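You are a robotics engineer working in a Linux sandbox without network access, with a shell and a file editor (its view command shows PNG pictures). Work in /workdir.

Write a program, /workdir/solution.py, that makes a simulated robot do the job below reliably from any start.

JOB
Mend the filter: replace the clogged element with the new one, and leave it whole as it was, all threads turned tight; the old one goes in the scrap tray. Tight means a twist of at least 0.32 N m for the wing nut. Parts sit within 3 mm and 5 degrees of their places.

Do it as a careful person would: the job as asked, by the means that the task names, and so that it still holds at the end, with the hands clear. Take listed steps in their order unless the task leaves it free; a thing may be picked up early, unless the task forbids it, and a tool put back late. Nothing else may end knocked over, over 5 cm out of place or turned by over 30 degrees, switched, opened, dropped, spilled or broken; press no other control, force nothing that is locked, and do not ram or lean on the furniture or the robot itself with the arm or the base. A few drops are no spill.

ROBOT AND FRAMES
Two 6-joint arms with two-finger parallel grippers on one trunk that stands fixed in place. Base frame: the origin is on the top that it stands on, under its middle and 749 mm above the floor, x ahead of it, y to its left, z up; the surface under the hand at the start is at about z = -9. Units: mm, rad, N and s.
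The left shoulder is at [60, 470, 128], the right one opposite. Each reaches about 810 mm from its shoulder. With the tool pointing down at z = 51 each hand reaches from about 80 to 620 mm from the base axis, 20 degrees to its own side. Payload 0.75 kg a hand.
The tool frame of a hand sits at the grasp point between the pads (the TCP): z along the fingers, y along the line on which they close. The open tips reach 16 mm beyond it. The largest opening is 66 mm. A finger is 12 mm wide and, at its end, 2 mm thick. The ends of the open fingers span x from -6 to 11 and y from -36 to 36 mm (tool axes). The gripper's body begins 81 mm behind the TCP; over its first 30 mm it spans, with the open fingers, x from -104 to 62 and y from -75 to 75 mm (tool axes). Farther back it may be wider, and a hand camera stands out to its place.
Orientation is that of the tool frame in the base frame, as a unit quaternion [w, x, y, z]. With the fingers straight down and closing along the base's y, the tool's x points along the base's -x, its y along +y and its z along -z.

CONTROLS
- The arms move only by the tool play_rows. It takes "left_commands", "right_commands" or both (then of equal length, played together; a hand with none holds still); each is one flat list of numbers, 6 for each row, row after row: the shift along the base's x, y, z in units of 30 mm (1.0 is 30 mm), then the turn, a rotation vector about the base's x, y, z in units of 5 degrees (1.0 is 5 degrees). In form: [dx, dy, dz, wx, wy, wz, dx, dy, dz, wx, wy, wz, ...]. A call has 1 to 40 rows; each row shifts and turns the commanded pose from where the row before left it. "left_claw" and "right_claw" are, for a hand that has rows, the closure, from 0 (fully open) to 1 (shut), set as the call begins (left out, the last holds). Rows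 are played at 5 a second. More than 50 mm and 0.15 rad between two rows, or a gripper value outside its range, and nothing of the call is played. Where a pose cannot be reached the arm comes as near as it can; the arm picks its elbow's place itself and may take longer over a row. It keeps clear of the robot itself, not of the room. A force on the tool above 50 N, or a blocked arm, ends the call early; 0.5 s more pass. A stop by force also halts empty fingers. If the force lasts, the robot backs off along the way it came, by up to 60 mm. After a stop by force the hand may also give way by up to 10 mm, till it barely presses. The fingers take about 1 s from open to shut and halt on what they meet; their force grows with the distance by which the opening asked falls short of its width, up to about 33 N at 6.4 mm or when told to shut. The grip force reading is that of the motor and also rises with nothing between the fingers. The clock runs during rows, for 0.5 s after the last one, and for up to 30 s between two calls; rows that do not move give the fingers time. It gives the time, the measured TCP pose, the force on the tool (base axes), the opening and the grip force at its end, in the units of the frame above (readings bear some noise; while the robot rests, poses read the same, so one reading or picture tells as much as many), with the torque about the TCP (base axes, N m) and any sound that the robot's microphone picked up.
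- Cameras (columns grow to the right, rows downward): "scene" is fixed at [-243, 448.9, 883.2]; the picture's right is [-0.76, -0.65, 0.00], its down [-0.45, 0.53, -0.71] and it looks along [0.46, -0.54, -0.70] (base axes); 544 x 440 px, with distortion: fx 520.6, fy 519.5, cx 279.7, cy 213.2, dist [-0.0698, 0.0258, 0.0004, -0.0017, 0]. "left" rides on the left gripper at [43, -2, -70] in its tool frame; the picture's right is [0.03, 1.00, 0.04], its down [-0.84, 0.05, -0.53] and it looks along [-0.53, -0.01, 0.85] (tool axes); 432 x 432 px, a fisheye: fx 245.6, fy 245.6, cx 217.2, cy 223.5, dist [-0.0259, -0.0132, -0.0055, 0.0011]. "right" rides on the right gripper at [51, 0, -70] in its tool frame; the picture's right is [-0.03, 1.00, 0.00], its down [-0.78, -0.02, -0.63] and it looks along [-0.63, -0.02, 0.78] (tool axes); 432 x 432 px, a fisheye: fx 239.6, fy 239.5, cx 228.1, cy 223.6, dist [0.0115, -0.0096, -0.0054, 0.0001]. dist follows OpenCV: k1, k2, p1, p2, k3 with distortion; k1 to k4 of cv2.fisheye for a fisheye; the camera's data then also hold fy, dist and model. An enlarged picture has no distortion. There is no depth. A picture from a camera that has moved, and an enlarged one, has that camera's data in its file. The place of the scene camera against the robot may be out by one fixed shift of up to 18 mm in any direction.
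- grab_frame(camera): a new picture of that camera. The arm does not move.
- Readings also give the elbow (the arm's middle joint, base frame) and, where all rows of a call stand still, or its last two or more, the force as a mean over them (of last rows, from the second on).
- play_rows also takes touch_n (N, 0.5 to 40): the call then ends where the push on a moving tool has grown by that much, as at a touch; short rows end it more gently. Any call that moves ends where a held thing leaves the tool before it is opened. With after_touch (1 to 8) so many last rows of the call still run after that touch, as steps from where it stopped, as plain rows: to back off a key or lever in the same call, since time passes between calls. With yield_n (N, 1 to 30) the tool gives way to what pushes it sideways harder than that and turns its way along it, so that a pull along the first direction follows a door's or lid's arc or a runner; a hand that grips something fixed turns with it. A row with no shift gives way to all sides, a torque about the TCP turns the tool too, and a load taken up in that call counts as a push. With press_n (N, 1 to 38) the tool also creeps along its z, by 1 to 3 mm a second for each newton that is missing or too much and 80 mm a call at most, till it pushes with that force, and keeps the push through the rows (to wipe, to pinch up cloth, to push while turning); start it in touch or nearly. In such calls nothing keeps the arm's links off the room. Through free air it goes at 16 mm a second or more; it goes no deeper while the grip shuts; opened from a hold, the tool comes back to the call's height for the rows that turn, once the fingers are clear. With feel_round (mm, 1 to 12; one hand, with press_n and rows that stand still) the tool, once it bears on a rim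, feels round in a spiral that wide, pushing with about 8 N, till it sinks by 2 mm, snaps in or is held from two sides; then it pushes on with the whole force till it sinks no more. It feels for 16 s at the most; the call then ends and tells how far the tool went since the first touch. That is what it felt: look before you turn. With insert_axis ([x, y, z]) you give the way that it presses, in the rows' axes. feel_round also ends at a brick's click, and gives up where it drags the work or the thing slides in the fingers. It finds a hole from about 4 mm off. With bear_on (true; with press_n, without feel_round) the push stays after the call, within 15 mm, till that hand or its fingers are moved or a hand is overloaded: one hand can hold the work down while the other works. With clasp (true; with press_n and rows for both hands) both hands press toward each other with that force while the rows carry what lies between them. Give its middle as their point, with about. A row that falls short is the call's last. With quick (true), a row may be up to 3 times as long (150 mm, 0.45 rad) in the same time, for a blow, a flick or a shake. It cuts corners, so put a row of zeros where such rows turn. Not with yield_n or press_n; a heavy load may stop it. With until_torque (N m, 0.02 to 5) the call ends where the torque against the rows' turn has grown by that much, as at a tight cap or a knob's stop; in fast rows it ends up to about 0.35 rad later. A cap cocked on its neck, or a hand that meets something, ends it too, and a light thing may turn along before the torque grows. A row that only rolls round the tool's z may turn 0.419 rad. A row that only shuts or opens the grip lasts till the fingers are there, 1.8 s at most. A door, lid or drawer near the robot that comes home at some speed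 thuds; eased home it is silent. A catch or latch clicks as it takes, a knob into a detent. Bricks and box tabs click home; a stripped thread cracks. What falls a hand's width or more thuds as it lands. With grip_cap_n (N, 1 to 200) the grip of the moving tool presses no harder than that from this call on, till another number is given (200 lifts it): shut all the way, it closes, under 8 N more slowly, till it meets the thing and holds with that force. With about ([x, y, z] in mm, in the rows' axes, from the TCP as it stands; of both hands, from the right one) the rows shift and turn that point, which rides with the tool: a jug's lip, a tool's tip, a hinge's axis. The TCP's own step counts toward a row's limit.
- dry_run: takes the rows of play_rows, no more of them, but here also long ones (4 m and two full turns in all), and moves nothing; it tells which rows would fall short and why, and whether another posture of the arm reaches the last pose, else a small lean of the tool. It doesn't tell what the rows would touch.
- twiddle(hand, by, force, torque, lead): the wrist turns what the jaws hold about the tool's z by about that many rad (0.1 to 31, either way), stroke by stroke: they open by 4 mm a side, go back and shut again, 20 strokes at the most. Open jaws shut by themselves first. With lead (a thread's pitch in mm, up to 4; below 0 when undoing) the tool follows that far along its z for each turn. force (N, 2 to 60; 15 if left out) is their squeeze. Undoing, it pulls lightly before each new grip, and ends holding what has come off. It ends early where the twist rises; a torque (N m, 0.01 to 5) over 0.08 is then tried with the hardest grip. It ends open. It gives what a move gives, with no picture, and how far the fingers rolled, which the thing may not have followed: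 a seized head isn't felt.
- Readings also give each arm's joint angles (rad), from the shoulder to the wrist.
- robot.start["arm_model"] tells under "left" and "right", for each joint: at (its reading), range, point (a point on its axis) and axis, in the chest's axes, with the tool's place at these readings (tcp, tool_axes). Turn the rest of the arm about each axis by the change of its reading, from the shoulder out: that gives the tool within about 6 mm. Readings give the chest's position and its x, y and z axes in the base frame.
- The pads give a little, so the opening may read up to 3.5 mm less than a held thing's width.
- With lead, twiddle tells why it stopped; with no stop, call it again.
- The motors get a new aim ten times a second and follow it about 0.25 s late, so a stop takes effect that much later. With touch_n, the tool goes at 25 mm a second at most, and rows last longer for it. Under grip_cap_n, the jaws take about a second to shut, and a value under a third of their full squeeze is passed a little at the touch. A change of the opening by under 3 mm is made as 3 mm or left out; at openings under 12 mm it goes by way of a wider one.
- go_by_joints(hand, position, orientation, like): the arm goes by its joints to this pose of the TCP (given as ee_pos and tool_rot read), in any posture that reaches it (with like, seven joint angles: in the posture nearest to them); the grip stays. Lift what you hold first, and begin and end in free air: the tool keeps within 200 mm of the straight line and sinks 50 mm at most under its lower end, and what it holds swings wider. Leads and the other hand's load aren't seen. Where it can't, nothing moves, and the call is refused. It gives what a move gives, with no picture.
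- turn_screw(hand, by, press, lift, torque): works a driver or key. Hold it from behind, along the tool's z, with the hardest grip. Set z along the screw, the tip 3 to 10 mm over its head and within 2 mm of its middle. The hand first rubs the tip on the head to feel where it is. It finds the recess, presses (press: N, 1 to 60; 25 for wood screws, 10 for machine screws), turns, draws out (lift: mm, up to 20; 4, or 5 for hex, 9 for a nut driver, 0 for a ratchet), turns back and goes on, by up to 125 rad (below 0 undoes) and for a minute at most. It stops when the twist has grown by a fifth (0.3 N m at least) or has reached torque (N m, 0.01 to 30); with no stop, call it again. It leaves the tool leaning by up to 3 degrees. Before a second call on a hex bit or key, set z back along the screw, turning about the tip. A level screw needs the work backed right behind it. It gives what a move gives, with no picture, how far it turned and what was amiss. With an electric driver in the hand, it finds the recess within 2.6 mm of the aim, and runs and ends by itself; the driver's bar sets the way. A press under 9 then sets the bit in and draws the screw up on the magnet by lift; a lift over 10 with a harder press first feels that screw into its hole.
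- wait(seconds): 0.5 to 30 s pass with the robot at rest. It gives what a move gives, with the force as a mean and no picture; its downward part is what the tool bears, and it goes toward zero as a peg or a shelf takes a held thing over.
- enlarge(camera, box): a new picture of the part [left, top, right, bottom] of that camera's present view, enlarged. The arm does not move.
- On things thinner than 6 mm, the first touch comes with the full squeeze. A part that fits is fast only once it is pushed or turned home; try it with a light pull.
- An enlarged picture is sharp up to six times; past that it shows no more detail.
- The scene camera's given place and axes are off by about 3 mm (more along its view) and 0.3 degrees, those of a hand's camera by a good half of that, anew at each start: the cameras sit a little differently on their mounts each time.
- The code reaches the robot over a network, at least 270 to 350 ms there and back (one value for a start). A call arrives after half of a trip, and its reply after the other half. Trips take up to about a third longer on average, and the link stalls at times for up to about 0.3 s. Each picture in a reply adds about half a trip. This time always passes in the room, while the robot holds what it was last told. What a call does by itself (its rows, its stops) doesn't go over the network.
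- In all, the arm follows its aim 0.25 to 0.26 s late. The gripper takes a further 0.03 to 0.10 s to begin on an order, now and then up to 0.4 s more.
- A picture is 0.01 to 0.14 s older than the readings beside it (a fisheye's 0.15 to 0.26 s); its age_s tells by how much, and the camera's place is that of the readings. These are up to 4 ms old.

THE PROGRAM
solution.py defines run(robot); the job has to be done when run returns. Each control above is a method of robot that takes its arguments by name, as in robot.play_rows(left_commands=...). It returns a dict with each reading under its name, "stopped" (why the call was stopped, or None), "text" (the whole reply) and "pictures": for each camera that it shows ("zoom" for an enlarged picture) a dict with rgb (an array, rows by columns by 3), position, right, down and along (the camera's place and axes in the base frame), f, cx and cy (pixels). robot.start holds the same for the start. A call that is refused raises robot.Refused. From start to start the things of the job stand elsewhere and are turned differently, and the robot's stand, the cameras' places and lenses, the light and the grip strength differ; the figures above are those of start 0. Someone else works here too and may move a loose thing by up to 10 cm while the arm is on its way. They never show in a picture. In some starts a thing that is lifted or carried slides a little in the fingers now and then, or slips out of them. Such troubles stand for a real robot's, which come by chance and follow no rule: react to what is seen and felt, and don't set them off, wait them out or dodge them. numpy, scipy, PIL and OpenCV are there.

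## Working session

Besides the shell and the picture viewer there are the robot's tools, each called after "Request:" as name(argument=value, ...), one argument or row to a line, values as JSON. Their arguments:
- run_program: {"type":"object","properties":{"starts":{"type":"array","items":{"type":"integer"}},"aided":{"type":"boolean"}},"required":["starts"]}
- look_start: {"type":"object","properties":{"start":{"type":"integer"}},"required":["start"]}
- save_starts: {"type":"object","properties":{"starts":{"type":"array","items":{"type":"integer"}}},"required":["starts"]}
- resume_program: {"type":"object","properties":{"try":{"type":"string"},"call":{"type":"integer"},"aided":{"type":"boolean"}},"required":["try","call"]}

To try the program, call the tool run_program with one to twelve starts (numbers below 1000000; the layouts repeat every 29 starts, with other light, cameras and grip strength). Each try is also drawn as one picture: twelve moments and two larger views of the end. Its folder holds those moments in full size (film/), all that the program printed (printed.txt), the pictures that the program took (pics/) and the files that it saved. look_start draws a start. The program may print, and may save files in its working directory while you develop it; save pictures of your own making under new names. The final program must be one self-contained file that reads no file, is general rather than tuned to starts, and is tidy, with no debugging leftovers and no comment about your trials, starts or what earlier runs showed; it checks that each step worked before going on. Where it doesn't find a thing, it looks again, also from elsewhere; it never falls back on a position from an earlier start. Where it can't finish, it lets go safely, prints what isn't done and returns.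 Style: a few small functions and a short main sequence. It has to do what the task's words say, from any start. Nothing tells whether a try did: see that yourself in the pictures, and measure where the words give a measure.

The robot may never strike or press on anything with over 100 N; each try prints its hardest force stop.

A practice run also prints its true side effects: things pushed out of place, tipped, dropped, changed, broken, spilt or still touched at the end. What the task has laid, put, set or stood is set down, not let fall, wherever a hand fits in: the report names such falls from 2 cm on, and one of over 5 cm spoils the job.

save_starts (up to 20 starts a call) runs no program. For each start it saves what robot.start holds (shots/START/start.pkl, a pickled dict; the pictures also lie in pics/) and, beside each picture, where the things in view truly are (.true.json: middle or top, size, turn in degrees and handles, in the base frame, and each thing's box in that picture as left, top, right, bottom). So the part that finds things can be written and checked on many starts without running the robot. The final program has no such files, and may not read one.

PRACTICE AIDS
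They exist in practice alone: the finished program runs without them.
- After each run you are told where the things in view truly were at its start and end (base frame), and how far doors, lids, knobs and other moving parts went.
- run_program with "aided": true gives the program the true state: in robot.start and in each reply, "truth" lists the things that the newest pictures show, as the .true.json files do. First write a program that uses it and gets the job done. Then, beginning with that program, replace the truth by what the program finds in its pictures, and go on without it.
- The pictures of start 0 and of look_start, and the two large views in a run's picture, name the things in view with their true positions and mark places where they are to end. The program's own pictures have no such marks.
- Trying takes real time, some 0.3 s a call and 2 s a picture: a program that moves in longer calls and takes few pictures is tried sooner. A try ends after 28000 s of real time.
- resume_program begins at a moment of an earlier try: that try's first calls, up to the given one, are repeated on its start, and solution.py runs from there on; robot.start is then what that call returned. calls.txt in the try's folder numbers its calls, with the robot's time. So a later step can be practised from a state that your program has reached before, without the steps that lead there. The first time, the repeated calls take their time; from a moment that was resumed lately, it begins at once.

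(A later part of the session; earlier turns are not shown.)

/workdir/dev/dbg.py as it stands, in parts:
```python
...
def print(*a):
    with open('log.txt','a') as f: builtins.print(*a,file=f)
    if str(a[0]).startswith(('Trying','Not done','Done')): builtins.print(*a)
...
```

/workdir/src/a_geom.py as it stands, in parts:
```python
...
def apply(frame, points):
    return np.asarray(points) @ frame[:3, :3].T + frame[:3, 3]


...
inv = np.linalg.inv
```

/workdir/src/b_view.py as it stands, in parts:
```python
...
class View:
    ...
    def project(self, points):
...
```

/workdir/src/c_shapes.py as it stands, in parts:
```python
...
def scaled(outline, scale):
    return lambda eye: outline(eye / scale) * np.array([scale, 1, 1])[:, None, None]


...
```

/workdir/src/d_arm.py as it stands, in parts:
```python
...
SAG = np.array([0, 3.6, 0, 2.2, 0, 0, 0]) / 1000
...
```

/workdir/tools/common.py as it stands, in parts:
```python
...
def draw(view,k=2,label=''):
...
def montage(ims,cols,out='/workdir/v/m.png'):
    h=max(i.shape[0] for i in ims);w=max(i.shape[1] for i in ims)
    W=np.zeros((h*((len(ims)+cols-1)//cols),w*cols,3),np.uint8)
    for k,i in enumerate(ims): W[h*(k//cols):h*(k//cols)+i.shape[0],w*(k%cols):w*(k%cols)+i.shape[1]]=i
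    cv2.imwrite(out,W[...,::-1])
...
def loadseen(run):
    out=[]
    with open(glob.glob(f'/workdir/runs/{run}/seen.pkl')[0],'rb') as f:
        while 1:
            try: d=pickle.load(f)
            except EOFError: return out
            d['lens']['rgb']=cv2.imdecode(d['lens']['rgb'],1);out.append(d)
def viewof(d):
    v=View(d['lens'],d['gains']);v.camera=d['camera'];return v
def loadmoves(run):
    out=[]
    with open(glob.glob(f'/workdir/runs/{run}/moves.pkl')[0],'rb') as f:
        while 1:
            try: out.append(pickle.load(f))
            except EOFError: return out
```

```bash
cd /workdir; cut -c1-150 runs/017_start2/log.txt | tail -48
```

```text
TEXT 289.6 right stopped in row 3 (right hand): the held thing left the tool; the commanded pose is now the measured one
Trying again: the right arm was stopped: stopped in row 3 (right hand): the held thing left the tool; the commanded pose is now the measured one
    see12 wing nut 0.97 d [1.8 0.  0.4] seat [ 0.1 -0.3  7.4] tilt [0.3 0.4] hand [ 0.9 -1.3 77.2]
plan wing nut right lean 0.00 cost 0.00 [302.9 -62.4 139.1] [ 130.  -145.    -9.6]
    see13 wing nut 0.87 d [-0.2 -0.4  7.6] seat [-0.2 -0.4  7.6] tilt [0.2 0.7] hand [ 3.   3.6 68.4]
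  off t348 [-2.5 -0.5 27.9] q7 -1.64 lag -0.009 Fz 8.6 T -0.15 w 17.3
    see14 wing nut 0.74 d [-1.9  0.5  0.1] seat [-2.1  0.   7.7] tilt [ 0.7 -0.1] hand [ 0.   0.1 20.1]
  off t373 [-1.9 -1.1 30. ] q7 -1.64 lag -0.012 Fz 3.7 T -0.16 w 16.8
    see15 wing nut 0.76 d [ 0.1 -0.4  0.7] seat [-2.  -0.3  8.5] tilt [0.6 0.1] hand [-0.4  0.2 21.6]
  off t395 [-1.5 -0.7 30.3] q7 -1.65 lag -0.008 Fz 0.7 T -0.09 w 16.6
    see16 wing nut 0.78 d [0.4 0.4 0.1] seat [-1.5  0.1  8.5] tilt [ 0.4 -0.1] hand [-0.4  0.2 21.8]
  off t416 [-1.3 -0.4 30.8] q7 -1.65 lag -0.010 Fz 6.0 T -0.09 w 16.4
    see17 wing nut 0.74 d [0.3 0.1 0.5] seat [-1.2  0.2  9. ] tilt [0.4 0. ] hand [-0.1  0.2 21.8]
  off t440 [-2.3 -0.4 30.9] q7 -1.64 lag -0.010 Fz 5.5 T -0.15 w 16.3
    see18 wing nut 0.76 d [-0.5 -0.3 -0.3] seat [-1.7 -0.1  8.7] tilt [0.4 0.3] hand [ 0.3  0.2 22.2]
  off t462 [-1.8 -0.3 29.5] q7 -1.65 lag -0.008 Fz 5.4 T -0.11 w 16.9
    see19 wing nut 0.76 d [0.3 0.1 0.3] seat [-1.4  0.1  9. ] tilt [0.3 0.5] hand [ 0.3  0.2 20.6]
  off t483 [-1.  -0.7 30.5] q7 -1.63 lag -0.011 Fz 8.5 T -0.09 w 16.3
    see20 wing nut 0.77 d [-0.1  0.1 -0.1] seat [-1.5  0.1  8.9] tilt [0.4 0.3] hand [-0.8  0.2 21.7]
  off t504 [-2.3 -0.1 30.1] q7 -1.64 lag -0.006 Fz -0.7 T -0.11 w 16.7
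    see21 wing nut 0.73 d [-0.1 -0.1  0.1] seat [-1.5  0.   9. ] tilt [0.5 0.4] hand [ 0.7  0.2 21.2]
  off t527 [-0.7 -1.  30.3] q7 -1.64 lag -0.004 Fz 7.6 T -0.12 w 16.5
    see22 wing nut 0.76 d [-0.  -0.1 -0.2] seat [-1.6 -0.   8.8] tilt [0.4 0.3] hand [-1.1  0.2 21.5]
  off t550 [-1.8 -0.6 31.4] q7 -1.63 lag -0.006 Fz 8.0 T -0.14 w 16.1
    see23 wing nut 0.80 d [-0.1  0.1  0.1] seat [-1.6  0.1  8.9] tilt [0.5 0.2] hand [-0.3  0.3 22.5]
  off t574 [-1.8 -0.7 30.5] q7 -1.65 lag -0.002 Fz 5.5 T -0.13 w 16.5
    see24 wing nut 0.76 d [ 0.2 -0.2 -0. ] seat [-1.5 -0.1  8.8] tilt [-0.4  0.4] hand [ 0.   0.2 21.7]
  off t600 [-1.5 -0.9 32.3] q7 -1.65 lag 0.003 Fz -0.7 T -0.06 w 15.9
    see25 wing nut 0.79 d [-0.2  0.1  0.1] seat [-1.7  0.   9. ] tilt [-0.4  0.3] hand [-0.5  0.3 23.4]
TEXT 603.6 right stopped in row 3 (right hand): the held thing left the tool; the commanded pose is now the measured one
Trying again: the right arm was stopped: stopped in row 3 (right hand): the held thing left the tool; the commanded pose is now the measured one
    see26 wing nut 0.97 d [ 1.8 -0.   0.2] seat [0.1 0.  9.1] tilt [0.4 0.4] hand [ 1.6 -1.2 66. ]
plan wing nut right lean 0.00 cost 0.00 [303.  -62.  140.8] [ 135.  -140.    -9.6]
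    see27 wing nut 0.89 d [ 0.  -0.1  9.2] seat [ 0.  -0.1  9.2] tilt [0.4 0.6] hand [ 2.6  1.1 61.7]
TEXT 660.4 right stopped in row 14 (right hand): the held thing left the tool; the commanded pose is now the measured one
Trying again: the right arm was stopped: stopped in row 14 (right hand): the held thing left the tool; the commanded pose is now the measured one
    see28 wing nut 0.97 d [-0.1 -0.2  0. ] seat [-0.1 -0.3  9.2] tilt [0.3 0.3] hand [ 5.6  1.3 65.8]
plan wing nut right lean 0.00 cost 0.00 [302.7 -62.3 140.9] [ 135.  -140.    -9.6]
    see29 wing nut 0.85 d [-0.4 -0.   9.1] seat [-0.4 -0.   9.1] tilt [0.4 0.5] hand [ 5.8  1.3 61.2]
TEXT 709.9 right stopped in row 14 (right hand): the held thing left the tool; the commanded pose is now the measured one
Trying again: the right arm was stopped: stopped in row 14 (right hand): the held thing left the tool; the commanded pose is now the measured one
    see30 wing nut 0.96 d [ 0.2 -0.4 -0.1] seat [-0.3 -0.4  9. ] tilt [0.4 0.3] hand [ 2.5 -0.1 67.3]
plan wing nut right lean 0.00 cost 0.00 [302.5 -62.4 140.7] [ 130.  -145.    -9.6]
    see31 wing nut 0.86 d [-0.3 -0.3  9. ] seat [-0.3 -0.3  9. ] tilt [0.3 0.5] hand [-0.4  2.1 62.3]
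  off t759 [ 2.3 -4.4 40.1] q7 -1.66 lag -0.001 Fz 3.7 T -0.1 w 3.1
    see32 wing nut 0.36 d [-1.9 -0.  -0.1] seat [-2.3 -0.3  8.9] tilt [-0.1 -0.1] hand [-4.3 -0.2 31.5]
Trying again: the wing nut is not where it was expected
Not done: the wing nut could not be moved
```

```bash
cd /workdir; cut -c1-150 runs/017_start16/log.txt | sed -n '/^tray/,$p'
```

```text
tray [200. 161.] [143. 181.]
plan old element left lean 0.56 cost 0.56 [ 228.5 -134.6   32.9] [199.7 160.5   0.1]
    see29 old element 0.73 d [-0.3  0.3  0.3] seat [-0.3  0.3  0.3] tilt [ 0.1 -0.4] hand [ 59.5  -1.2 105.8]
    see30 old element 0.64 d [0.  0.3 0.2] seat [-0.3  0.6  0.5] tilt [ 0.1 -0.4] hand [42.3 -0.5 74.6]
    lower 10.9/2 7.8/3 7.3/-2 7.4/1 6.5/2 5.6/3 5.5/2
Trying again: the fingers did not get round the old element
    see31 old element 0.85 d [ 0.4 -0.  -1.4] seat [ 0.2  0.6 -0.9] tilt [-0.1 -0.1] hand [ 89.9  -1.7 151.9]
tray [199. 161.] [143. 181.]
plan old element left lean 0.56 cost 0.56 [ 228.7 -134.    32. ] [198.5 160.9   0.1]
    see32 old element 0.75 d [-0.2  0.   0.8] seat [-0.   0.6 -0.1] tilt [ 0.1 -0.5] hand [ 65.2  -2.4 110.9]
    see33 old element 0.66 d [-0.4 -0.1  1. ] seat [-0.5  0.5  0.9] tilt [ 0.2 -0.4] hand [36.3 -0.7 69.3]
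    lower 5.6/1 4.6/3 4.5/4 2.3/2 1.5/-1 2.3/1 1.0/1
  shut t705 [ 0.2 -0.3  1.4] q7 -0.01 lag -0.002 Fz -0.1 T -0.05 w 57.5
TEXT 709.4 left heard: thud stopped in row 15 (left hand): the held thing left the tool; the commanded pose is now the measured one
Trying again: the left arm was stopped: stopped in row 15 (left hand): the held thing left the tool; the commanded pose is now the measured one
    see34 old element 0.84 d [ 0.5 -0.7 -1.7] seat [ 0.1 -0.2 -0.7] tilt [-0.  -0.3] hand [ 99.3   0.6 161.9]
tray [199. 160.] [143. 181.]
plan old element left lean 0.56 cost 0.56 [ 228.5 -134.8   32.2] [199.1 160.3   0.1]
    see35 old element 0.75 d [-0.7  0.4  0.5] seat [-0.7  0.2 -0.2] tilt [ 0.1 -0.5] hand [ 69.4   1.8 114.7]
    see36 old element 0.64 d [-0.2  0.1  0.9] seat [-0.8  0.3  0.7] tilt [ 0.2 -0.5] hand [48.4  0.8 84.3]
    lower 12.3/2 11.4/2 9.4/3 8.1/3 8.0/3 5.0/4 0.6/1
  shut t773 [ 0.5  0.3 -0.4] q7 -0.01 lag 0.002 Fz 0.0 T -0.06 w 57.5
    see37 old element 0.69 d [0.6 0.3 0.5] seat [-27.6 294.8  45.2] tilt [ 0.1 -0.7] hand [23.3  0.3 48.5]
    see38 old element 0.68 d [-0.  0. -0.] seat [-29.5 296.2  25.4] tilt [ 0.4 -0.6] hand [23.3  0.3 48.5]
    lower 5.7/2 4.7/2 4.5/1 3.7/2 3.3/1 2.9/5 2.9/8
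    see39 old element 0.68 d [-0.1 -0.2 -1.9] seat [-31.6 302.2 -30.5] tilt [-0.  -0.4] hand [40.5  1.4 86.2]
plan new element right lean 0.00 cost 0.00 [ 151.1 -270.5   -4.3] [ 228.5 -134.6   32.9]
    see40 new element 0.94 d [-1.5 -1.8  1.4] seat [ -79.  -137.7  -35.8] tilt [ 0. -0.] hand [  8.4  -1.8 123.5]
    see41 new element 0.89 d [0.6 0.4 0.5] seat [ -78.4 -137.2  -35.3] tilt [-0.1 -0.2] hand [ 2.7 -0.1 84.4]
    lower 19.5/4 11.4/4 5.8/4 2.0/3 -1.8/3
  shut t867 [0.  0.2 0.2] q7 -0.01 lag -0.027 Fz 0.2 T -0.03 w 57.5
    see42 new element 0.75 d [0.1 0.1 1. ] seat [  0.8   0.4 136.6] tilt [-0.4 -0.6] hand [ 3.8  0.  54.2]
    see43 new element 0.71 d [ 0.8  1.8 -0.9] seat [  0.8   1.1 118.8] tilt [-0.8 -1. ] hand [ 1.9  0.1 55.1]
    lower 13.7/0 8.7/3 7.0/0 5.0/-1 1.7/0 1.3/2 0.3/10
  slip t931 [0.6 1.6 0.3] q7 -0.03 lag -0.003 Fz 9.8 T 0.12 w 57.5
    see44 new element 0.84 d [-0.4 -2.1 -0.1] seat [0.9 1.1 0.3] tilt [-0.3 -0.4] hand [ 5.  -0.6 91.7]
plan sight ring right lean 0.00 cost 0.00 [ 284.9 -469.7   -2.4] [ 228.5 -134.6   92.3]
    see45 sight ring 0.95 d [-0.3 -0.1 -0.7] seat [  56.2 -335.2  -95.5] tilt [-0.  -0.1] hand [ 6.4 -0.3 95.9]
    see46 sight ring 0.97 d [0.5 0.2 0.7] seat [  56.7 -335.   -94.7] tilt [-0.1 -0.2] hand [ 5.7  1.1 48.1]
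    lower 14.5/4 9.5/3 6.0/3 3.5/3 2.4/1 0.5/4
  shut t968 [0.9 1.2 0.1] q7 -0.01 lag -0.004 Fz 0.9 T 0.0 w 57.8
    see47 sight ring 0.77 d [-0.7  1.3  0.5] seat [-2.6  1.2 76. ] tilt [ 0.  -0.3] hand [ 3.5  0.1 26.9]
    see48 sight ring 0.85 d [0. 0. 0.] seat [-0.6  0.2 60.9] tilt [ 0.2 -0. ] hand [ 3.5  0.1 26.9]
    lower 4.8/3 3.3/4 2.7/2 0.2/2 0.2/4 0.2/9 0.2/11
  slip t1033 [0.5 0.9 0.2] q7 -0.02 lag -0.005 Fz 10.8 T 0.1 w 57.8
    see49 sight ring 0.86 d [-0.5 -1.4 -0.2] seat [ 0.5  0.8 -0.2] tilt [-0.   0.5] hand [ 3.5  0.4 58.1]
plan cover right lean 0.00 cost 0.00 [   6.3 -178.6   -2. ] [ 228.5 -134.6  119. ]
    see50 cover 0.79 d [ 0.  -0.4 -0.7] seat [-222.2  -44.4 -121.7] tilt [-0.1 -0.1] hand [ 5.9  0.1 89.6]
    see51 cover 0.88 d [0.2 0.5 1.1] seat [-221.9  -43.9 -120.6] tilt [-0.1  0. ] hand [ 7.3 -0.6 37. ]
    lower 9.7/4 5.7/2 2.7/2 -1.1/3
  shut t1067 [ 0.2 -0.2 -0.1] q7 -0.02 lag -0.016 Fz 0.8 T 0.02 w 57.5
    see52 cover 0.97 d [ 0.4  0.4 -0.4] seat [-1.  -3.3 45. ] tilt [-0.3 -0.5] hand [ 2.6 -0.  20.4]
    see53 cover 0.96 d [ 0.  -0.   0.1] seat [-0.  -0.3 34.1] tilt [-0.   0.2] hand [ 2.6 -0.  20.4]
    lower 2.4/2 1.0/-1 0.9/7 0.8/10 0.8/8 0.8/8 0.8/9
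  slip t1110 [0.4 0.7 0.8] q7 -0.03 lag -0.006 Fz 9.0 T 0.08 w 57.5
    see54 cover 0.98 d [-0.3 -0.3 -0.3] seat [0.4 0.8 0.6] tilt [-0.1  0. ] hand [ 2.2 -0.1 48.7]
plan wing nut right lean 0.00 cost 0.00 [ 299.9 -335.4   -2.3] [ 228.5 -134.6  133.3]
    see55 wing nut 0.94 d [-0.6  0.3 -0.4] seat [  70.8 -200.6 -135.9] tilt [-0.1  0. ] hand [ 2.   3.1 89.9]
    see56 wing nut 0.88 d [0.7 0.1 0.6] seat [  71.5 -200.4 -135.3] tilt [-0.2 -0.2] hand [ 3.5  1.1 46.1]
    lower 18.8/2 11.3/3 6.6/3 2.2/4 -2.5/3
  shut t1147 [-0.9 -0.8  0.3] q7 -0.28 lag -0.016 Fz -0.3 T -0.1 w 16.6
    see57 wing nut 0.62 d [-3.5  1.4 -0.3] seat [-3.3 -0.3 33.4] tilt [10.6 -4.4] hand [-4.3  0.2 21.7]
    see58 wing nut 0.48 d [-3.1  1.2 -3.7] seat [-3.7  1.1 15.6] tilt [ 8.8 -4. ] hand [-8.3  0.5 24.6]
    lower 6.1/7 5.7/8 5.7/10 4.5/11 4.4/6 4.5/6 4.4/11
  slip t1185 [1.  0.6 4.4] q7 -1.46 lag -0.024 Fz 10.8 T -0.1 w 16.6
    lower 5.1/2 4.6/8 4.6/10
  slip t1194 [-0.5 -0.6  4.6] q7 -1.46 lag -0.013 Fz 10.1 T 0.0 w 16.5
    lower 5.1/3 4.4/3 4.3/10 4.3/11
  slip t1210 [ 0.4 -0.6  4.3] q7 -1.46 lag -0.018 Fz 11.1 T -0.01 w 16.5
    lower 7.3/2 6.1/1 5.4/4 4.6/4 4.6/11
  slip t1222 [0.5 1.8 4.6] q7 -1.46 lag -0.017 Fz 11.1 T 0.06 w 16.5
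    lower 6.9/3 4.8/3 4.7/5 4.7/11 4.6/12
  slip t1236 [ 1.1 -0.1  4.6] q7 -1.47 lag -0.014 Fz 11.6 T -0.08 w 16.5
    lower 7.8/1 5.6/3 4.3/0 4.4/8 4.3/10
  slip t1256 [-0.7 -0.2  4.3] q7 -1.46 lag -0.011 Fz 10.0 T -0.03 w 16.5
    lower 6.0/2 4.8/2 3.9/5 3.6/13
  slip t1268 [-1.7  1.1  3.6] q7 -1.46 lag -0.009 Fz 12.6 T 0.08 w 16.5
    lower 4.7/6 4.7/7 4.6/11 4.7/9 4.7/10 4.6/13
  slip t1291 [1.5 0.9 4.6] q7 -1.46 lag -0.011 Fz 13.4 T 0.03 w 16.4
    lower 5.1/3 4.7/8 4.6/12
  slip t1304 [1.3 1.8 4.6] q7 -1.46 lag -0.014 Fz 12.1 T 0.0 w 16.4
    lower 4.4/2 3.0/8 2.8/11
  slip t1314 [-2.6  0.8  2.8] q7 -1.46 lag -0.011 Fz 11.0 T 0.04 w 16.4
    lower 4.6/3 4.5/5 4.6/12
  slip t1326 [0.4 2.9 4.6] q7 -1.46 lag -0.011 Fz 12.5 T 0.09 w 16.4
    lower 5.4/3 4.4/7 4.4/11 4.3/12
  slip t1338 [ 0.5 -1.1  4.3] q7 -1.46 lag -0.014 Fz 12.2 T 0.04 w 16.4
    lower 4.8/2 4.6/5 4.6/10 4.6/10 4.6/11
  slip t1354 [2.5 1.5 4.6] q7 -1.47 lag -0.015 Fz 11.1 T -0.04 w 16.4
    lower 5.7/3 4.8/0 3.9/4 3.7/5 3.0/9 2.7/16
  slip t1368 [-2.5  0.3  2.7] q7 -1.46 lag -0.013 Fz 15.5 T 0.08 w 16.3
    lower 4.8/2 4.8/9 4.6/10 4.3/11 4.0/11
  slip t1383 [-1.7  1.1  4. ] q7 -1.46 lag -0.009 Fz 10.9 T 0.13 w 16.3
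    lower 4.9/5 4.9/8 4.9/9 4.9/11 4.9/12 4.3/12
  slip t1403 [ 0.6 -0.7  4.3] q7 -1.46 lag -0.021 Fz 11.8 T -0.08 w 16.3
    lower 4.5/4 4.3/10 4.4/10 4.4/7 4.4/9 3.9/12
  slip t1423 [ 2.3 -1.9  3.9] q7 -1.46 lag -0.027 Fz 12.3 T -0.02 w 16.3
    lower 5.8/2 5.2/3 4.8/4 4.2/9 3.7/10
  slip t1441 [-1.2  0.9  3.7] q7 -1.46 lag -0.009 Fz 10.5 T 0.06 w 16.3
    lower 8.2/3 5.1/2 4.9/4 4.8/4 4.8/12
  slip t1455 [1.5 2.4 4.8] q7 -1.46 lag -0.017 Fz 11.9 T 0.03 w 16.2
    lower 6.0/3 4.2/4 4.2/2 4.2/1 4.1/7 4.5/8 4.4/9
  slip t1472 [ 3.5 -0.   4.4] q7 -1.46 lag -0.022 Fz 8.8 T -0.09 w 16.2
    lower 6.0/3 4.8/2 4.6/7 4.6/8 4.6/10 4.4/13
  slip t1491 [3.  0.8 4.4] q7 -1.46 lag -0.011 Fz 13.1 T 0.1 w 16.2
Trying again: the wing nut does not go onto the stud
    see59 wing nut 0.00 d [-3. -1.  8.] seat [  68.5 -201.4 -127.3] tilt [0. 0.] hand [104.8 150.6 195.6]
Trying again: the wing nut is not where it was expected
    see60 wing nut 0.00 d [-1. -3.  0.] seat [  70.5 -203.4 -135.3] tilt [ 0. -0.] hand [102.8 145.5 213.4]
Trying again: the wing nut is not where it was expected
    see61 wing nut 0.00 d [-3. -2.  2.] seat [  68.5 -202.4 -133.3] tilt [0. 0.] hand [ 98.5 138.9 221.1]
Trying again: the wing nut is not where it was expected
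    see62 wing nut 0.00 d [-3. -1.  2.] seat [  68.5 -201.4 -133.3] tilt [0. 0.] hand [ 96.6 133.3 226.2]
Trying again: the wing nut is not where it was expected
Not done: the wing nut could not be moved
```

```bash
cd /workdir/tools; cat > seen.py <<'E'
from common import *
S=loadseen(sys.argv[1]);ims=[]
OUT={'w':nut_outline,'c':cover_outline,'s':ring_outline,'o':old_outline,'n':new_outline}
for i in map(int,sys.argv[4:]):
    d=S[i];v=viewof(d);fr=d['frame']
    P=scaled(OUT[d['name'][0]],d['scale'])(apply(inv(fr),v.camera[:3,3]))[0];px=v.project(apply(fr,P));z=np.zeros(len(px))
    v.dbg=px,0*px,z,z+1,z
    ims.append(draw(v,float(sys.argv[3]),f"{i} {d['name']} {d['share']:.2f}"))
montage(ims,int(sys.argv[2]))
E
python3 seen.py 017_start16 3 1.1 42 43 48 56 57 58; cut -c1-150 ../runs/017_start3/log.txt | sed -n '/^plan wing nut.*\[ *[0-9]* *.*13[0-9]\.[0-9 ]*\]$/,$p' | tail -62; cut -c1-150 ../runs/017_start28/log.txt | tail -60 | head -24
```

```text
  on t1116 [ 0. -1. 30.] q7 1.60 lag -0.020 Fz 8.4 T 0.09 w 15.2
    see56 wing nut 0.66 d [ 0.  -0.4 -1.4] seat [ 0.  -0.4  6.7] tilt [-0.2  0.9] hand [ 2.1 -1.2 23.4]
  on t1142 [-1.2  0.2 27.5] q7 1.61 lag -0.014 Fz 5.7 T 0.12 w 16.0
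    see57 wing nut 0.66 d [-0.2  0.3 -0.4] seat [-0.2 -0.   6.3] tilt [-0.1  1. ] hand [ 0.6 -0.2 21.4]
  on t1166 [-1.3  0.5 27.9] q7 1.61 lag -0.019 Fz 5.2 T 0.12 w 15.6
    see58 wing nut 0.68 d [ 0.  -0.1 -0.7] seat [-0.2 -0.1  5.6] tilt [0.3 0.7] hand [ 1.9 -0.5 22.3]
  on t1190 [-1.7  0.5 26.2] q7 1.62 lag -0.018 Fz 4.0 T 0.16 w 16.0
    see59 wing nut 0.68 d [ 0.1  0.1 -0.7] seat [-0.1 -0.   4.9] tilt [0.7 0.1] hand [ 1.6  0.9 21.5]
  on t1215 [-1.1  0.5 25.6] q7 1.62 lag -0.017 Fz 5.3 T 0.15 w 16.0
    see60 wing nut 0.67 d [-0.4  0.  -0.3] seat [-0.5 -0.   4.6] tilt [0.7 0.2] hand [ 1.1 -0.6 21.2]
  on t1239 [-1.6  0.6 25.4] q7 1.62 lag -0.024 Fz 4.0 T 0.17 w 15.6
    see61 wing nut 0.68 d [ 0.6 -0.1 -1.1] seat [ 0.1 -0.2  3.5] tilt [0.7 0.1] hand [ 0.2  1.9 22.2]
  on t1265 [-1.4  0.5 24.6] q7 1.60 lag -0.015 Fz 4.5 T 0.14 w 15.6
    see62 wing nut 0.71 d [-0.4  0.3  0. ] seat [-0.3  0.1  3.5] tilt [0.8 0.1] hand [ 0.5  2.  21.4]
  on t1290 [-1.6  0.6 24.6] q7 1.60 lag -0.020 Fz 5.4 T 0.08 w 15.6
    see63 wing nut 0.70 d [ 0.2 -0.2 -1.1] seat [-0.  -0.1  2.4] tilt [0.5 0.4] hand [ 0.1  0.2 22.3]
  on t1315 [-1.6  0.8 23.8] q7 1.61 lag -0.017 Fz 2.9 T 0.18 w 15.6
    see64 wing nut 0.67 d [-0.3  0.1 -0.6] seat [-0.4  0.   1.8] tilt [0.7 0.3] hand [ 1.   1.3 22.3]
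  on t1362 [-2.   1.1 21.3] q7 1.61 lag -0.014 Fz 5.9 T 0.1 w 16.3
    see65 wing nut 0.68 d [ 0.1  0.  -0. ] seat [-0.2  0.1  1.8] tilt [0.7 0.3] hand [ 0.7  2.2 20.4]
  on t1409 [-1.3  0.8 22.8] q7 1.61 lag -0.020 Fz 7.2 T 0.13 w 15.2
    see66 wing nut 0.68 d [ 0.  -0.  -0.9] seat [-0.2  0.   0.9] tilt [0.6 0.3] hand [ 1.5  2.2 23. ]
  tight t1432 [ 204.3 -152.7  154.6] q7 -1.08 lag 0.026 Fz 10.2 T 0.28 w 15.6
  tight t1433 [ 204.2 -152.8  154.7] q7 -1.05 lag 0.021 Fz 11.1 T 0.34 w 15.6
  tight t1434 [ 204.2 -152.8  154.7] q7 -1.02 lag 0.024 Fz 5.4 T 0.39 w 15.6
  tight t1436 [ 204.2 -152.8  154.7] q7 -1.00 lag 0.023 Fz 6.3 T 0.36 w 15.6
  tight t1437 [ 204.3 -153.   154.7] q7 -0.97 lag 0.023 Fz 5.7 T 0.35 w 15.6
  tight t1438 [ 204.3 -153.1  154.7] q7 -0.95 lag 0.027 Fz 9.5 T 0.4 w 15.6
  tight t1439 [ 204.4 -153.2  154.7] q7 -0.92 lag 0.024 Fz 13.2 T 0.38 w 15.6
  tight t1440 [ 204.4 -153.2  154.7] q7 -0.90 lag 0.028 Fz 11.1 T 0.42 w 15.6
  tight t1442 [ 204.5 -153.4  154.7] q7 -0.88 lag 0.025 Fz 8.2 T 0.4 w 15.6
  tight t1443 [ 204.5 -153.5  154.7] q7 -0.85 lag 0.027 Fz 7.5 T 0.48 w 15.6
  tight t1444 [ 204.6 -153.7  154.7] q7 -0.82 lag 0.023 Fz 10.6 T 0.43 w 15.6
  tight t1445 [ 204.6 -153.8  154.8] q7 -0.80 lag 0.029 Fz 10.5 T 0.44 w 15.6
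  tight t1447 [ 204.6 -154.   154.8] q7 -0.77 lag 0.021 Fz 10.8 T 0.44 w 15.6
  tight t1448 [ 204.6 -154.1  154.8] q7 -0.75 lag 0.025 Fz 11.5 T 0.43 w 15.6
  tight t1449 [ 204.6 -154.3  154.8] q7 -0.72 lag 0.021 Fz 11.7 T 0.42 w 15.6
  tight t1450 [ 204.6 -154.5  154.6] q7 -0.69 lag 0.014 Fz 10.4 T 0.45 w 15.6
  tight t1453 [ 204.6 -154.9  154.5] q7 -0.64 lag 0.015 Fz 9.2 T 0.34 w 15.6
  tight t1454 [ 204.4 -155.3  154.8] q7 -0.62 lag 0.019 Fz 11.0 T 0.35 w 15.6
  tight t1455 [ 204.4 -155.5  154.8] q7 -0.59 lag 0.017 Fz 9.0 T 0.33 w 15.2
  tight t1456 [ 204.3 -155.7  154.8] q7 -0.57 lag 0.016 Fz 7.2 T 0.34 w 15.2
  tight t1458 [ 204.4 -155.7  154.7] q7 -0.54 lag 0.016 Fz 8.3 T 0.35 w 15.2
  tight t1459 [ 204.4 -155.8  154.7] q7 -0.51 lag 0.012 Fz 13.2 T 0.37 w 15.2
  tight t1460 [ 204.3 -156.   154.7] q7 -0.49 lag 0.014 Fz 8.6 T 0.37 w 15.2
  tight t1461 [ 204.2 -156.1  154.8] q7 -0.47 lag 0.014 Fz 12.2 T 0.43 w 15.2
  tight t1462 [ 204.1 -156.2  154.7] q7 -0.44 lag 0.012 Fz 9.6 T 0.4 w 15.2
  tight t1464 [ 204.  -156.3  154.7] q7 -0.41 lag 0.012 Fz 9.8 T 0.35 w 15.2
  tight t1466 [ 203.7 -156.8  154.7] q7 -0.36 lag 0.007 Fz 10.2 T 0.28 w 14.8
  tight t1467 [ 203.5 -157.1  154.4] q7 -0.33 lag 0.004 Fz 10.8 T 0.3 w 14.8
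  tight t1469 [ 203.4 -157.3  154.5] q7 -0.30 lag 0.002 Fz 14.5 T 0.3 w 14.4
  tight t1470 [ 203.3 -157.3  154.5] q7 -0.28 lag 0.007 Fz 13.5 T 0.5 w 14.4
  tight t1471 [ 203.2 -157.4  154.5] q7 -0.27 lag 0.015 Fz 14.2 T 0.56 w 14.4
  tight t1472 [ 203.1 -157.4  154.5] q7 -0.24 lag 0.018 Fz 12.3 T 0.63 w 14.4
  tight t1474 [ 202.7 -157.4  154.7] q7 -0.21 lag 0.009 Fz 12.9 T 0.59 w 14.4
  tight t1475 [ 202.6 -157.5  154.7] q7 -0.19 lag 0.013 Fz 11.8 T 0.68 w 14.4
  tight t1476 [ 202.5 -157.5  154.7] q7 -0.17 lag 0.020 Fz 12.6 T 0.7 w 14.4
  tight t1477 [ 202.4 -157.5  154.7] q7 -0.14 lag 0.018 Fz 11.3 T 0.75 w 14.4
  tight t1478 [ 202.3 -157.5  154.7] q7 -0.12 lag 0.015 Fz 10.8 T 0.78 w 14.4
  on t1478 [-2.5 -4.8 22.2] q7 -0.12 lag 0.015 Fz 10.8 T 0.78 w 14.4
    see67 wing nut 0.80 d [-0.1  0.7 -0.4] seat [-0.3  0.8  0.5] tilt [ 0.6 -0.2] hand [-5.3  2.7 20.1]
Done
  on t1212 [-0.   0.4 25.8] q7 -1.62 lag -0.011 Fz 0.3 T 0.14 w 14.8
    see58 wing nut 0.87 d [ 0.   0.3 -0.6] seat [-0.8  0.1  5.4] tilt [0.1 0.1] hand [-0.3  2.7 20.4]
  on t1244 [-0.5  0.2 24.6] q7 -1.62 lag -0.016 Fz 1.0 T 0.11 w 15.0
    see59 wing nut 0.89 d [-0.2 -0.3 -0.7] seat [-0.9 -0.2  4.7] tilt [0.3 0.2] hand [ 0.1  1.9 21.8]
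  on t1270 [-0.9 -0.1 24.2] q7 -1.62 lag -0.012 Fz -0.3 T 0.1 w 14.8
    see60 wing nut 0.88 d [ 0.2  0.  -0.7] seat [-0.8 -0.2  4. ] tilt [0.3 0.1] hand [ 0.  -0.1 20.4]
  on t1298 [-0.4  0.1 22.8] q7 -1.63 lag -0.009 Fz 0.0 T 0.13 w 15.1
    see61 wing nut 0.87 d [-0.   0.2 -0.3] seat [-0.8 -0.   3.7] tilt [0.3 0.1] hand [-0.2  0.6 19.4]
  on t1327 [-0.6  0.3 25.1] q7 -1.62 lag -0.021 Fz -0.5 T 0.1 w 13.9
    see62 wing nut 0.87 d [-0.1 -0.1 -0.9] seat [-0.9 -0.1  2.8] tilt [0.3 0.1] hand [-0.3  0.8 24.6]
  on t1353 [ 0.2  0.8 23.1] q7 -1.62 lag -0.019 Fz -0.2 T 0.13 w 14.5
    see63 wing nut 0.86 d [ 0.2 -0.  -0.4] seat [-0.7 -0.1  2.4] tilt [0.3 0.2] hand [-1.1  0.5 22.3]
  on t1378 [ 0.3  0.5 23.5] q7 -1.63 lag -0.012 Fz -1.8 T 0.12 w 14.0
    see64 wing nut 0.88 d [ 0.1  0.1 -0.9] seat [-0.6 -0.   1.5] tilt [0.3 0.1] hand [-1.2  0.1 21.9]
  on t1429 [-0.9 -0.1 21.9] q7 -1.61 lag -0.021 Fz 0.9 T 0.12 w 14.6
    see65 wing nut 0.88 d [-0.4  0.  -0.3] seat [-1.  -0.   1.2] tilt [0.4 0. ] hand [ 0.3  1.4 21.7]
  on t1476 [-0.5  0.2 21.7] q7 -1.62 lag -0.020 Fz 0.4 T 0.11 w 14.3
    see66 wing nut 0.88 d [ 0.2 -0.1 -0.4] seat [-0.8 -0.1  0.7] tilt [0.5 0.1] hand [-0.3  0.8 21.1]
  on t1524 [-0.5  0.1 19.6] q7 -1.62 lag -0.016 Fz 0.2 T 0.12 w 15.0
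    see67 wing nut 0.89 d [-0.1 -0.  -0.9] seat [-0.8 -0.1 -0.1] tilt [0.3 0.2] hand [-0.5  0.4 19.7]
  tight t1556 [315.6  30.7 137.7] q7 0.24 lag -0.027 Fz 4.8 T 0.29 w 15.1
  tight t1557 [315.6  30.8 137.8] q7 0.21 lag -0.024 Fz 2.5 T 0.35 w 15.1
  tight t1558 [315.6  30.8 137.8] q7 0.18 lag -0.025 Fz 1.6 T 0.36 w 15.1
  tight t1559 [315.8  30.8 137.7] q7 0.16 lag -0.025 Fz 0.2 T 0.41 w 15.1
```

View /workdir/v/m.png

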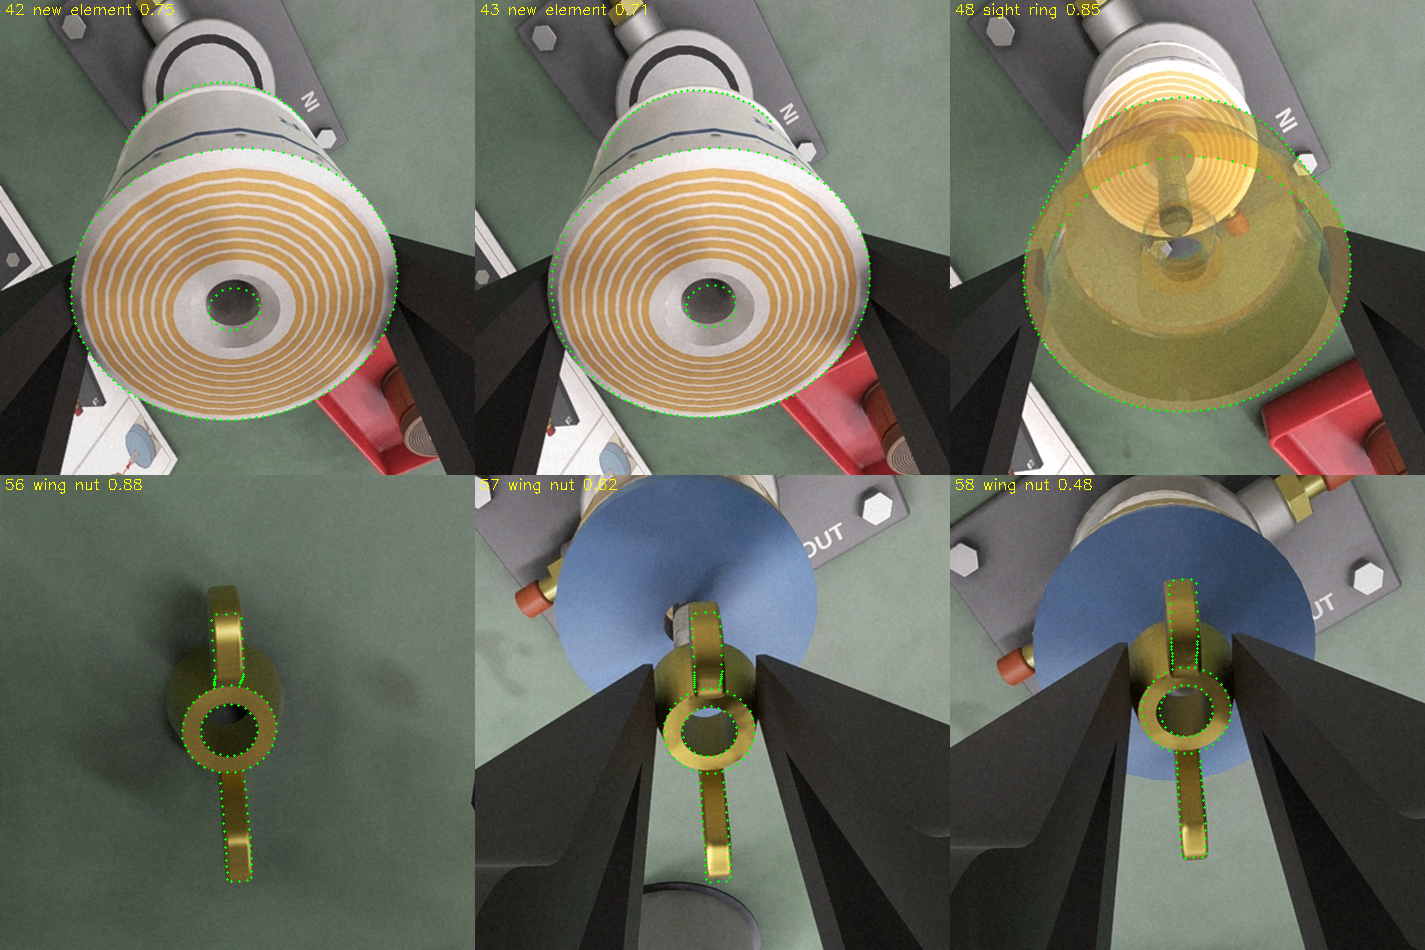

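```bash
cd /workdir/tools; cat > mv.py <<'E'
from common import *
np.set_printoptions(precision=1,suppress=True,linewidth=220)
M=loadmoves(sys.argv[1]);a,b=map(float,sys.argv[2:4]);J=[0,1,3,4,5,6]
f=lambda v:'['+' '.join('%4.0f'%x for x in v)+']'
g=lambda v:'['+' '.join('%5.1f'%x for x in v)+']'
for m in M:
    if a<=m['t']<=b:
        print('%4.0f'%m['t'],'/'.join(n[:6] for n in m['names'][:3] if n!='move').ljust(14)[:14],g(m['tool'][:3,3]),'err',g((m['tool']-m['target'])[:3,3]) if m['target'] is not None else ' '*19,'lag',f(1000*(m['aim']-m['q']+SAG*m['load'])[J]),'b',f(1000*m['bias'][J]),'F',f(m['F']),m['w'])
E
head -3 ../runs/017_start2/log.txt; python3 mv.py 017_start2 265 292; echo; python3 mv.py 017_start2 416 445;echo; python3 mv.py 017_start2 585 605; echo;  python3 mv.py 017_start2 640 662
```

```text
cal [302.8 -62.   -9.6] [61.1  0.9]
    see0 new element 0.83 d [ 4.5  1.9 -3.1] seat [  56.7 -181.   -41.1] tilt [0.2 0.2] hand [-150.    35.3  343.9]
search new element [ 359.5 -243.1  -12.7] 0.8312283219504603 0.7361111111111112
 266 roll/unscre/tr [301.9 -62.7 160.2] err                     lag [   4   16   -4    1  -14   -3] b [  -2   11   -9    4    1    4] F [  -6  -11    0] 16.2
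 269 rise/let_go    [302.1 -62.8 160.6] err [  0.2  -0.1   0.4] lag [  -1    9   -5    4   -3    6] b [  -2   11   -9    4    1    4] F [  -5   -7   -1] 15.9
 271 claw/let_go/un [301.4 -62.6 160.7] err                     lag [  -1   10   -7   -0   -2    7] b [  -2   11   -9    4    1    4] F [  -4   -5   -3] 59.7
 276 roll/grip_n/un [301.1 -62.6 159.4] err                     lag [  -1   10  -10   -1    0    9] b [  -2   11   -9    4    1    4] F [  -3   -6   -3] 59.7
 278 settle/grip_n  [303.7 -61.2 157.7] err [  0.9   0.9  -1.5] lag [  -1   -3   -4    2    6   12] b [  -2   11   -9    4    1    4] F [   6   10    2] 59.7
 279 settle/grip_n  [303.1 -61.8 158.7] err [  0.2   0.2  -0.4] lag [  -1   -2   -8    3    6   10] b [  -1    9   -9    4    4    5] F [   4    5   -2] 59.7
 281 claw/seize/gri [301.8 -62.7 158.9] err                     lag [  -2    1  -14    2    5    8] b [  -1    8   -9    3    5    5] F [   5   10    1] 16.8
 287 roll/unscre/tr [302.9 -63.4 162.4] err                     lag [   2    1   -1   -0   -8   -3] b [  -1    8   -9    3    5    5] F [   0   -1   -3] 15.6
 290 rise/let_go    [304.0 -63.5 168.8] err [  1.2  -0.1   6.4] lag [   0   22    7    0    0    0] b [  -1    8   -9    3    5    5] F [   2    3    1] 2.9
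 291 rise/recove    [304.0 -63.6 168.8] err [  0.0  -0.1   0.1] lag [  -0    7   -6    2    1    1] b [  -1    8   -9    3    5    5] F [  -1   -2   -9] 2.9

 416 roll/unscre/tr [301.5 -62.4 162.5] err                     lag [  -9   24    8   -1  -17  -10] b [  -4  -14   57    0  -66   -8] F [  -4   -3    6] 16.4
 418 rise/lift_n    [301.4 -62.9 162.9] err [ -0.1  -0.5  -3.6] lag [  -3    8    4   -1  -10   -5] b [  -4  -14   57    0  -66   -8] F [   4    6    2] 16.4
 420 rise/let_go    [300.5 -63.6 163.0] err [ -0.9  -0.7   0.1] lag [  -5   19    5    1   -6   -8] b [  -4  -14   57    0  -66   -8] F [   3    4    6] 16.2
 421 claw/let_go/un [301.7 -62.7 162.8] err                     lag [  -4   19    3   -0    3   -4] b [  -4  -14   57    0  -66   -8] F [   2    4   -0] 59.6
 427 roll/grip_n/un [300.6 -63.4 166.2] err                     lag [  -6   -8   58    2  -70   -1] b [  -4  -14   57    0  -66   -8] F [  -2   -4    0] 59.6
 429 settle/grip_n  [304.4 -63.8 162.6] err [  1.6  -1.8   0.6] lag [  -5    0   47   -1  -62    0] b [  -4  -14   57    0  -66   -8] F [  -7   -8   -3] 59.6
 430 settle/grip_n  [303.7 -63.4 161.8] err [  0.8  -1.4  -0.2] lag [   8   -2   49   -3  -66   -0] b [  -2  -12   55    1  -65   -7] F [  -6  -10   -3] 59.6
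 432 settle/grip_n  [303.5 -62.1 162.1] err [  0.7  -0.1   0.1] lag [   6  -11   54   -2  -66   -6] b [   0  -12   54   -1  -66   -7] F [   0    2   -1] 59.6
 434 claw/seize/gri [303.0 -62.7 162.3] err                     lag [   5  -13   57   -0  -73   -7] b [   1  -12   54   -1  -65   -6] F [   2    2    3] 16.4
 440 roll/unscre/tr [300.5 -62.4 162.6] err                     lag [   0   23    1    1  -11  -10] b [   1  -12   54   -1  -65   -6] F [   2    3    6] 16.3
 442 rise/lift_n    [300.3 -62.9 162.8] err [ -0.2  -0.5  -3.7] lag [   1    9    3   -1  -12   -6] b [   1  -12   54   -1  -65   -6] F [   3    4    2] 16.2
 443 rise/let_go    [299.9 -63.4 163.4] err [ -0.4  -0.5   0.5] lag [   1   16   11   -0  -14   -5] b [   1  -12   54   -1  -65   -6] F [   1    5    6] 16.1

 586 roll/grip_n/un [297.6 -63.6 163.2] err                     lag [  -7   -2   48    3  -66    9] b [  -1   -9   58    1  -68   -4] F [  -5   -8   -3] 59.7
 588 settle/grip_n  [302.6 -61.8 159.1] err [ -0.2   0.3  -2.7] lag [  -7   -3   48    3  -62    6] b [  -1   -9   58    1  -68   -4] F [  -6   -8   -3] 59.7
 589 settle/grip_n  [303.3 -60.5 162.1] err [  0.4   1.5   0.3] lag [  -7  -26   60    3  -68    8] b [  -2  -11   56    2  -66   -2] F [  -1   -2   -4] 59.7
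 591 settle/grip_n  [303.8 -61.2 159.4] err [  0.9   0.8  -2.4] lag [  -2  -27   63    5  -61    5] b [  -2  -14   60    2  -68    0] F [   7   10    2] 59.7
 592 settle/grip_n  [302.4 -62.6 160.6] err [ -0.4  -0.5  -1.3] lag [  -3  -29   54    7  -67   -7] b [  -2  -16   59    3  -64   -0] F [  -1   -0   -4] 59.7
 594 claw/seize/gri [302.0 -62.4 162.9] err                     lag [  -3  -25   57    5  -69   -3] b [  -2  -17   60    4  -66   -1] F [   1    1   -1] 16.3
 600 roll/unscre/tr [301.3 -62.9 164.0] err                     lag [  -1   11    2   -0   -7    3] b [  -2  -17   60    4  -66   -1] F [   2    6   -1] 15.9
 602 rise/lift_n    [301.1 -63.3 166.3] err [ -0.2  -0.4  -1.7] lag [  -2    8    7    3  -10   -2] b [  -2  -17   60    4  -66   -1] F [   5    8    2] 15.6
 604 rise/lift_n    [301.6 -63.1 176.1] err [  0.5   0.2   4.8] lag [   0   21    7    0    0    0] b [  -2  -17   60    4  -66   -1] F [   3    5    2] 0.0

 641 settle/grip_n  [302.4 -62.4 197.0] err [ -0.4  -0.4   4.6] lag [  -5  -26   83    4  -76    0] b [ -13  -12   55   13  -49  -11] F [   3    6    3] 66.0
 643 settle/grip_n  [302.5 -62.2 197.0] err [ -0.4  -0.2   4.6] lag [  -4  -28   87    0  -78    3] b [ -12  -14   60   10  -54   -8] F [   3    6    3] 66.0
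 644 settle/grip_n  [302.8 -62.7 195.1] err [ -0.0  -0.7   2.6] lag [  -3  -29   84   -1  -78    3] b [ -10  -16   65    6  -59   -5] F [   3    4    2] 66.0
 646 settle/grip_n  [303.3 -62.8 194.2] err [  0.5  -0.8   1.8] lag [  -2  -32   88    0  -81   -2] b [  -9  -18   70    3  -64   -4] F [   5    8    3] 66.0
 648 settle/grip_n  [302.7 -64.4 158.2] err [ -0.1  -2.4  -4.0] lag [  -2  -12   70    6  -71   -9] b [  -8  -20   75    3  -69   -6] F [   2    3    2] 66.0
 650 settle/grip_n  [302.7 -64.5 162.3] err [ -0.1  -2.4   0.1] lag [  -6  -27   59    8  -74   -1] b [  -7  -21   70    4  -69   -5] F [   1    1   -3] 66.0
 651 settle/grip_n  [302.8 -63.2 162.1] err [ -0.1  -1.1   0.0] lag [   0   -4   54    6  -69  -12] b [  -6  -19   67    5  -72   -6] F [  -4   -6   -1] 66.0
 653 settle/grip_n  [303.0 -63.2 162.4] err [  0.1  -1.1   0.2] lag [   0   -8   61    6  -76   -8] b [  -6  -17   63    5  -69   -6] F [  -6   -9   -2] 66.0
 654 settle/grip_n  [303.7 -62.3 161.6] err [  0.9  -0.2  -0.5] lag [  -3  -26   66    5  -69  -13] b [  -5  -17   65    5  -73   -7] F [   8   11    2] 66.0
 656 claw/seize/gri [302.4 -63.0 161.7] err                     lag [  -3  -25   65    3  -74   -9] b [  -4  -17   63    4  -71   -7] F [   4    7    1] 16.9
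 660 roll/unscre/tr [301.7 -57.8 170.1] err                     lag [   0   22    7    0    0    0] b [  -4  -17   63    4  -71   -7] F [   1    1    2] 0.0
 662 rise/recove    [302.7 -55.5 170.6] err [  1.0   2.3   0.5] lag [  -2   10   20   -1   -6   -8] b [  -4  -17   63    4  -71   -7] F [   4    9    4] 0.0
```

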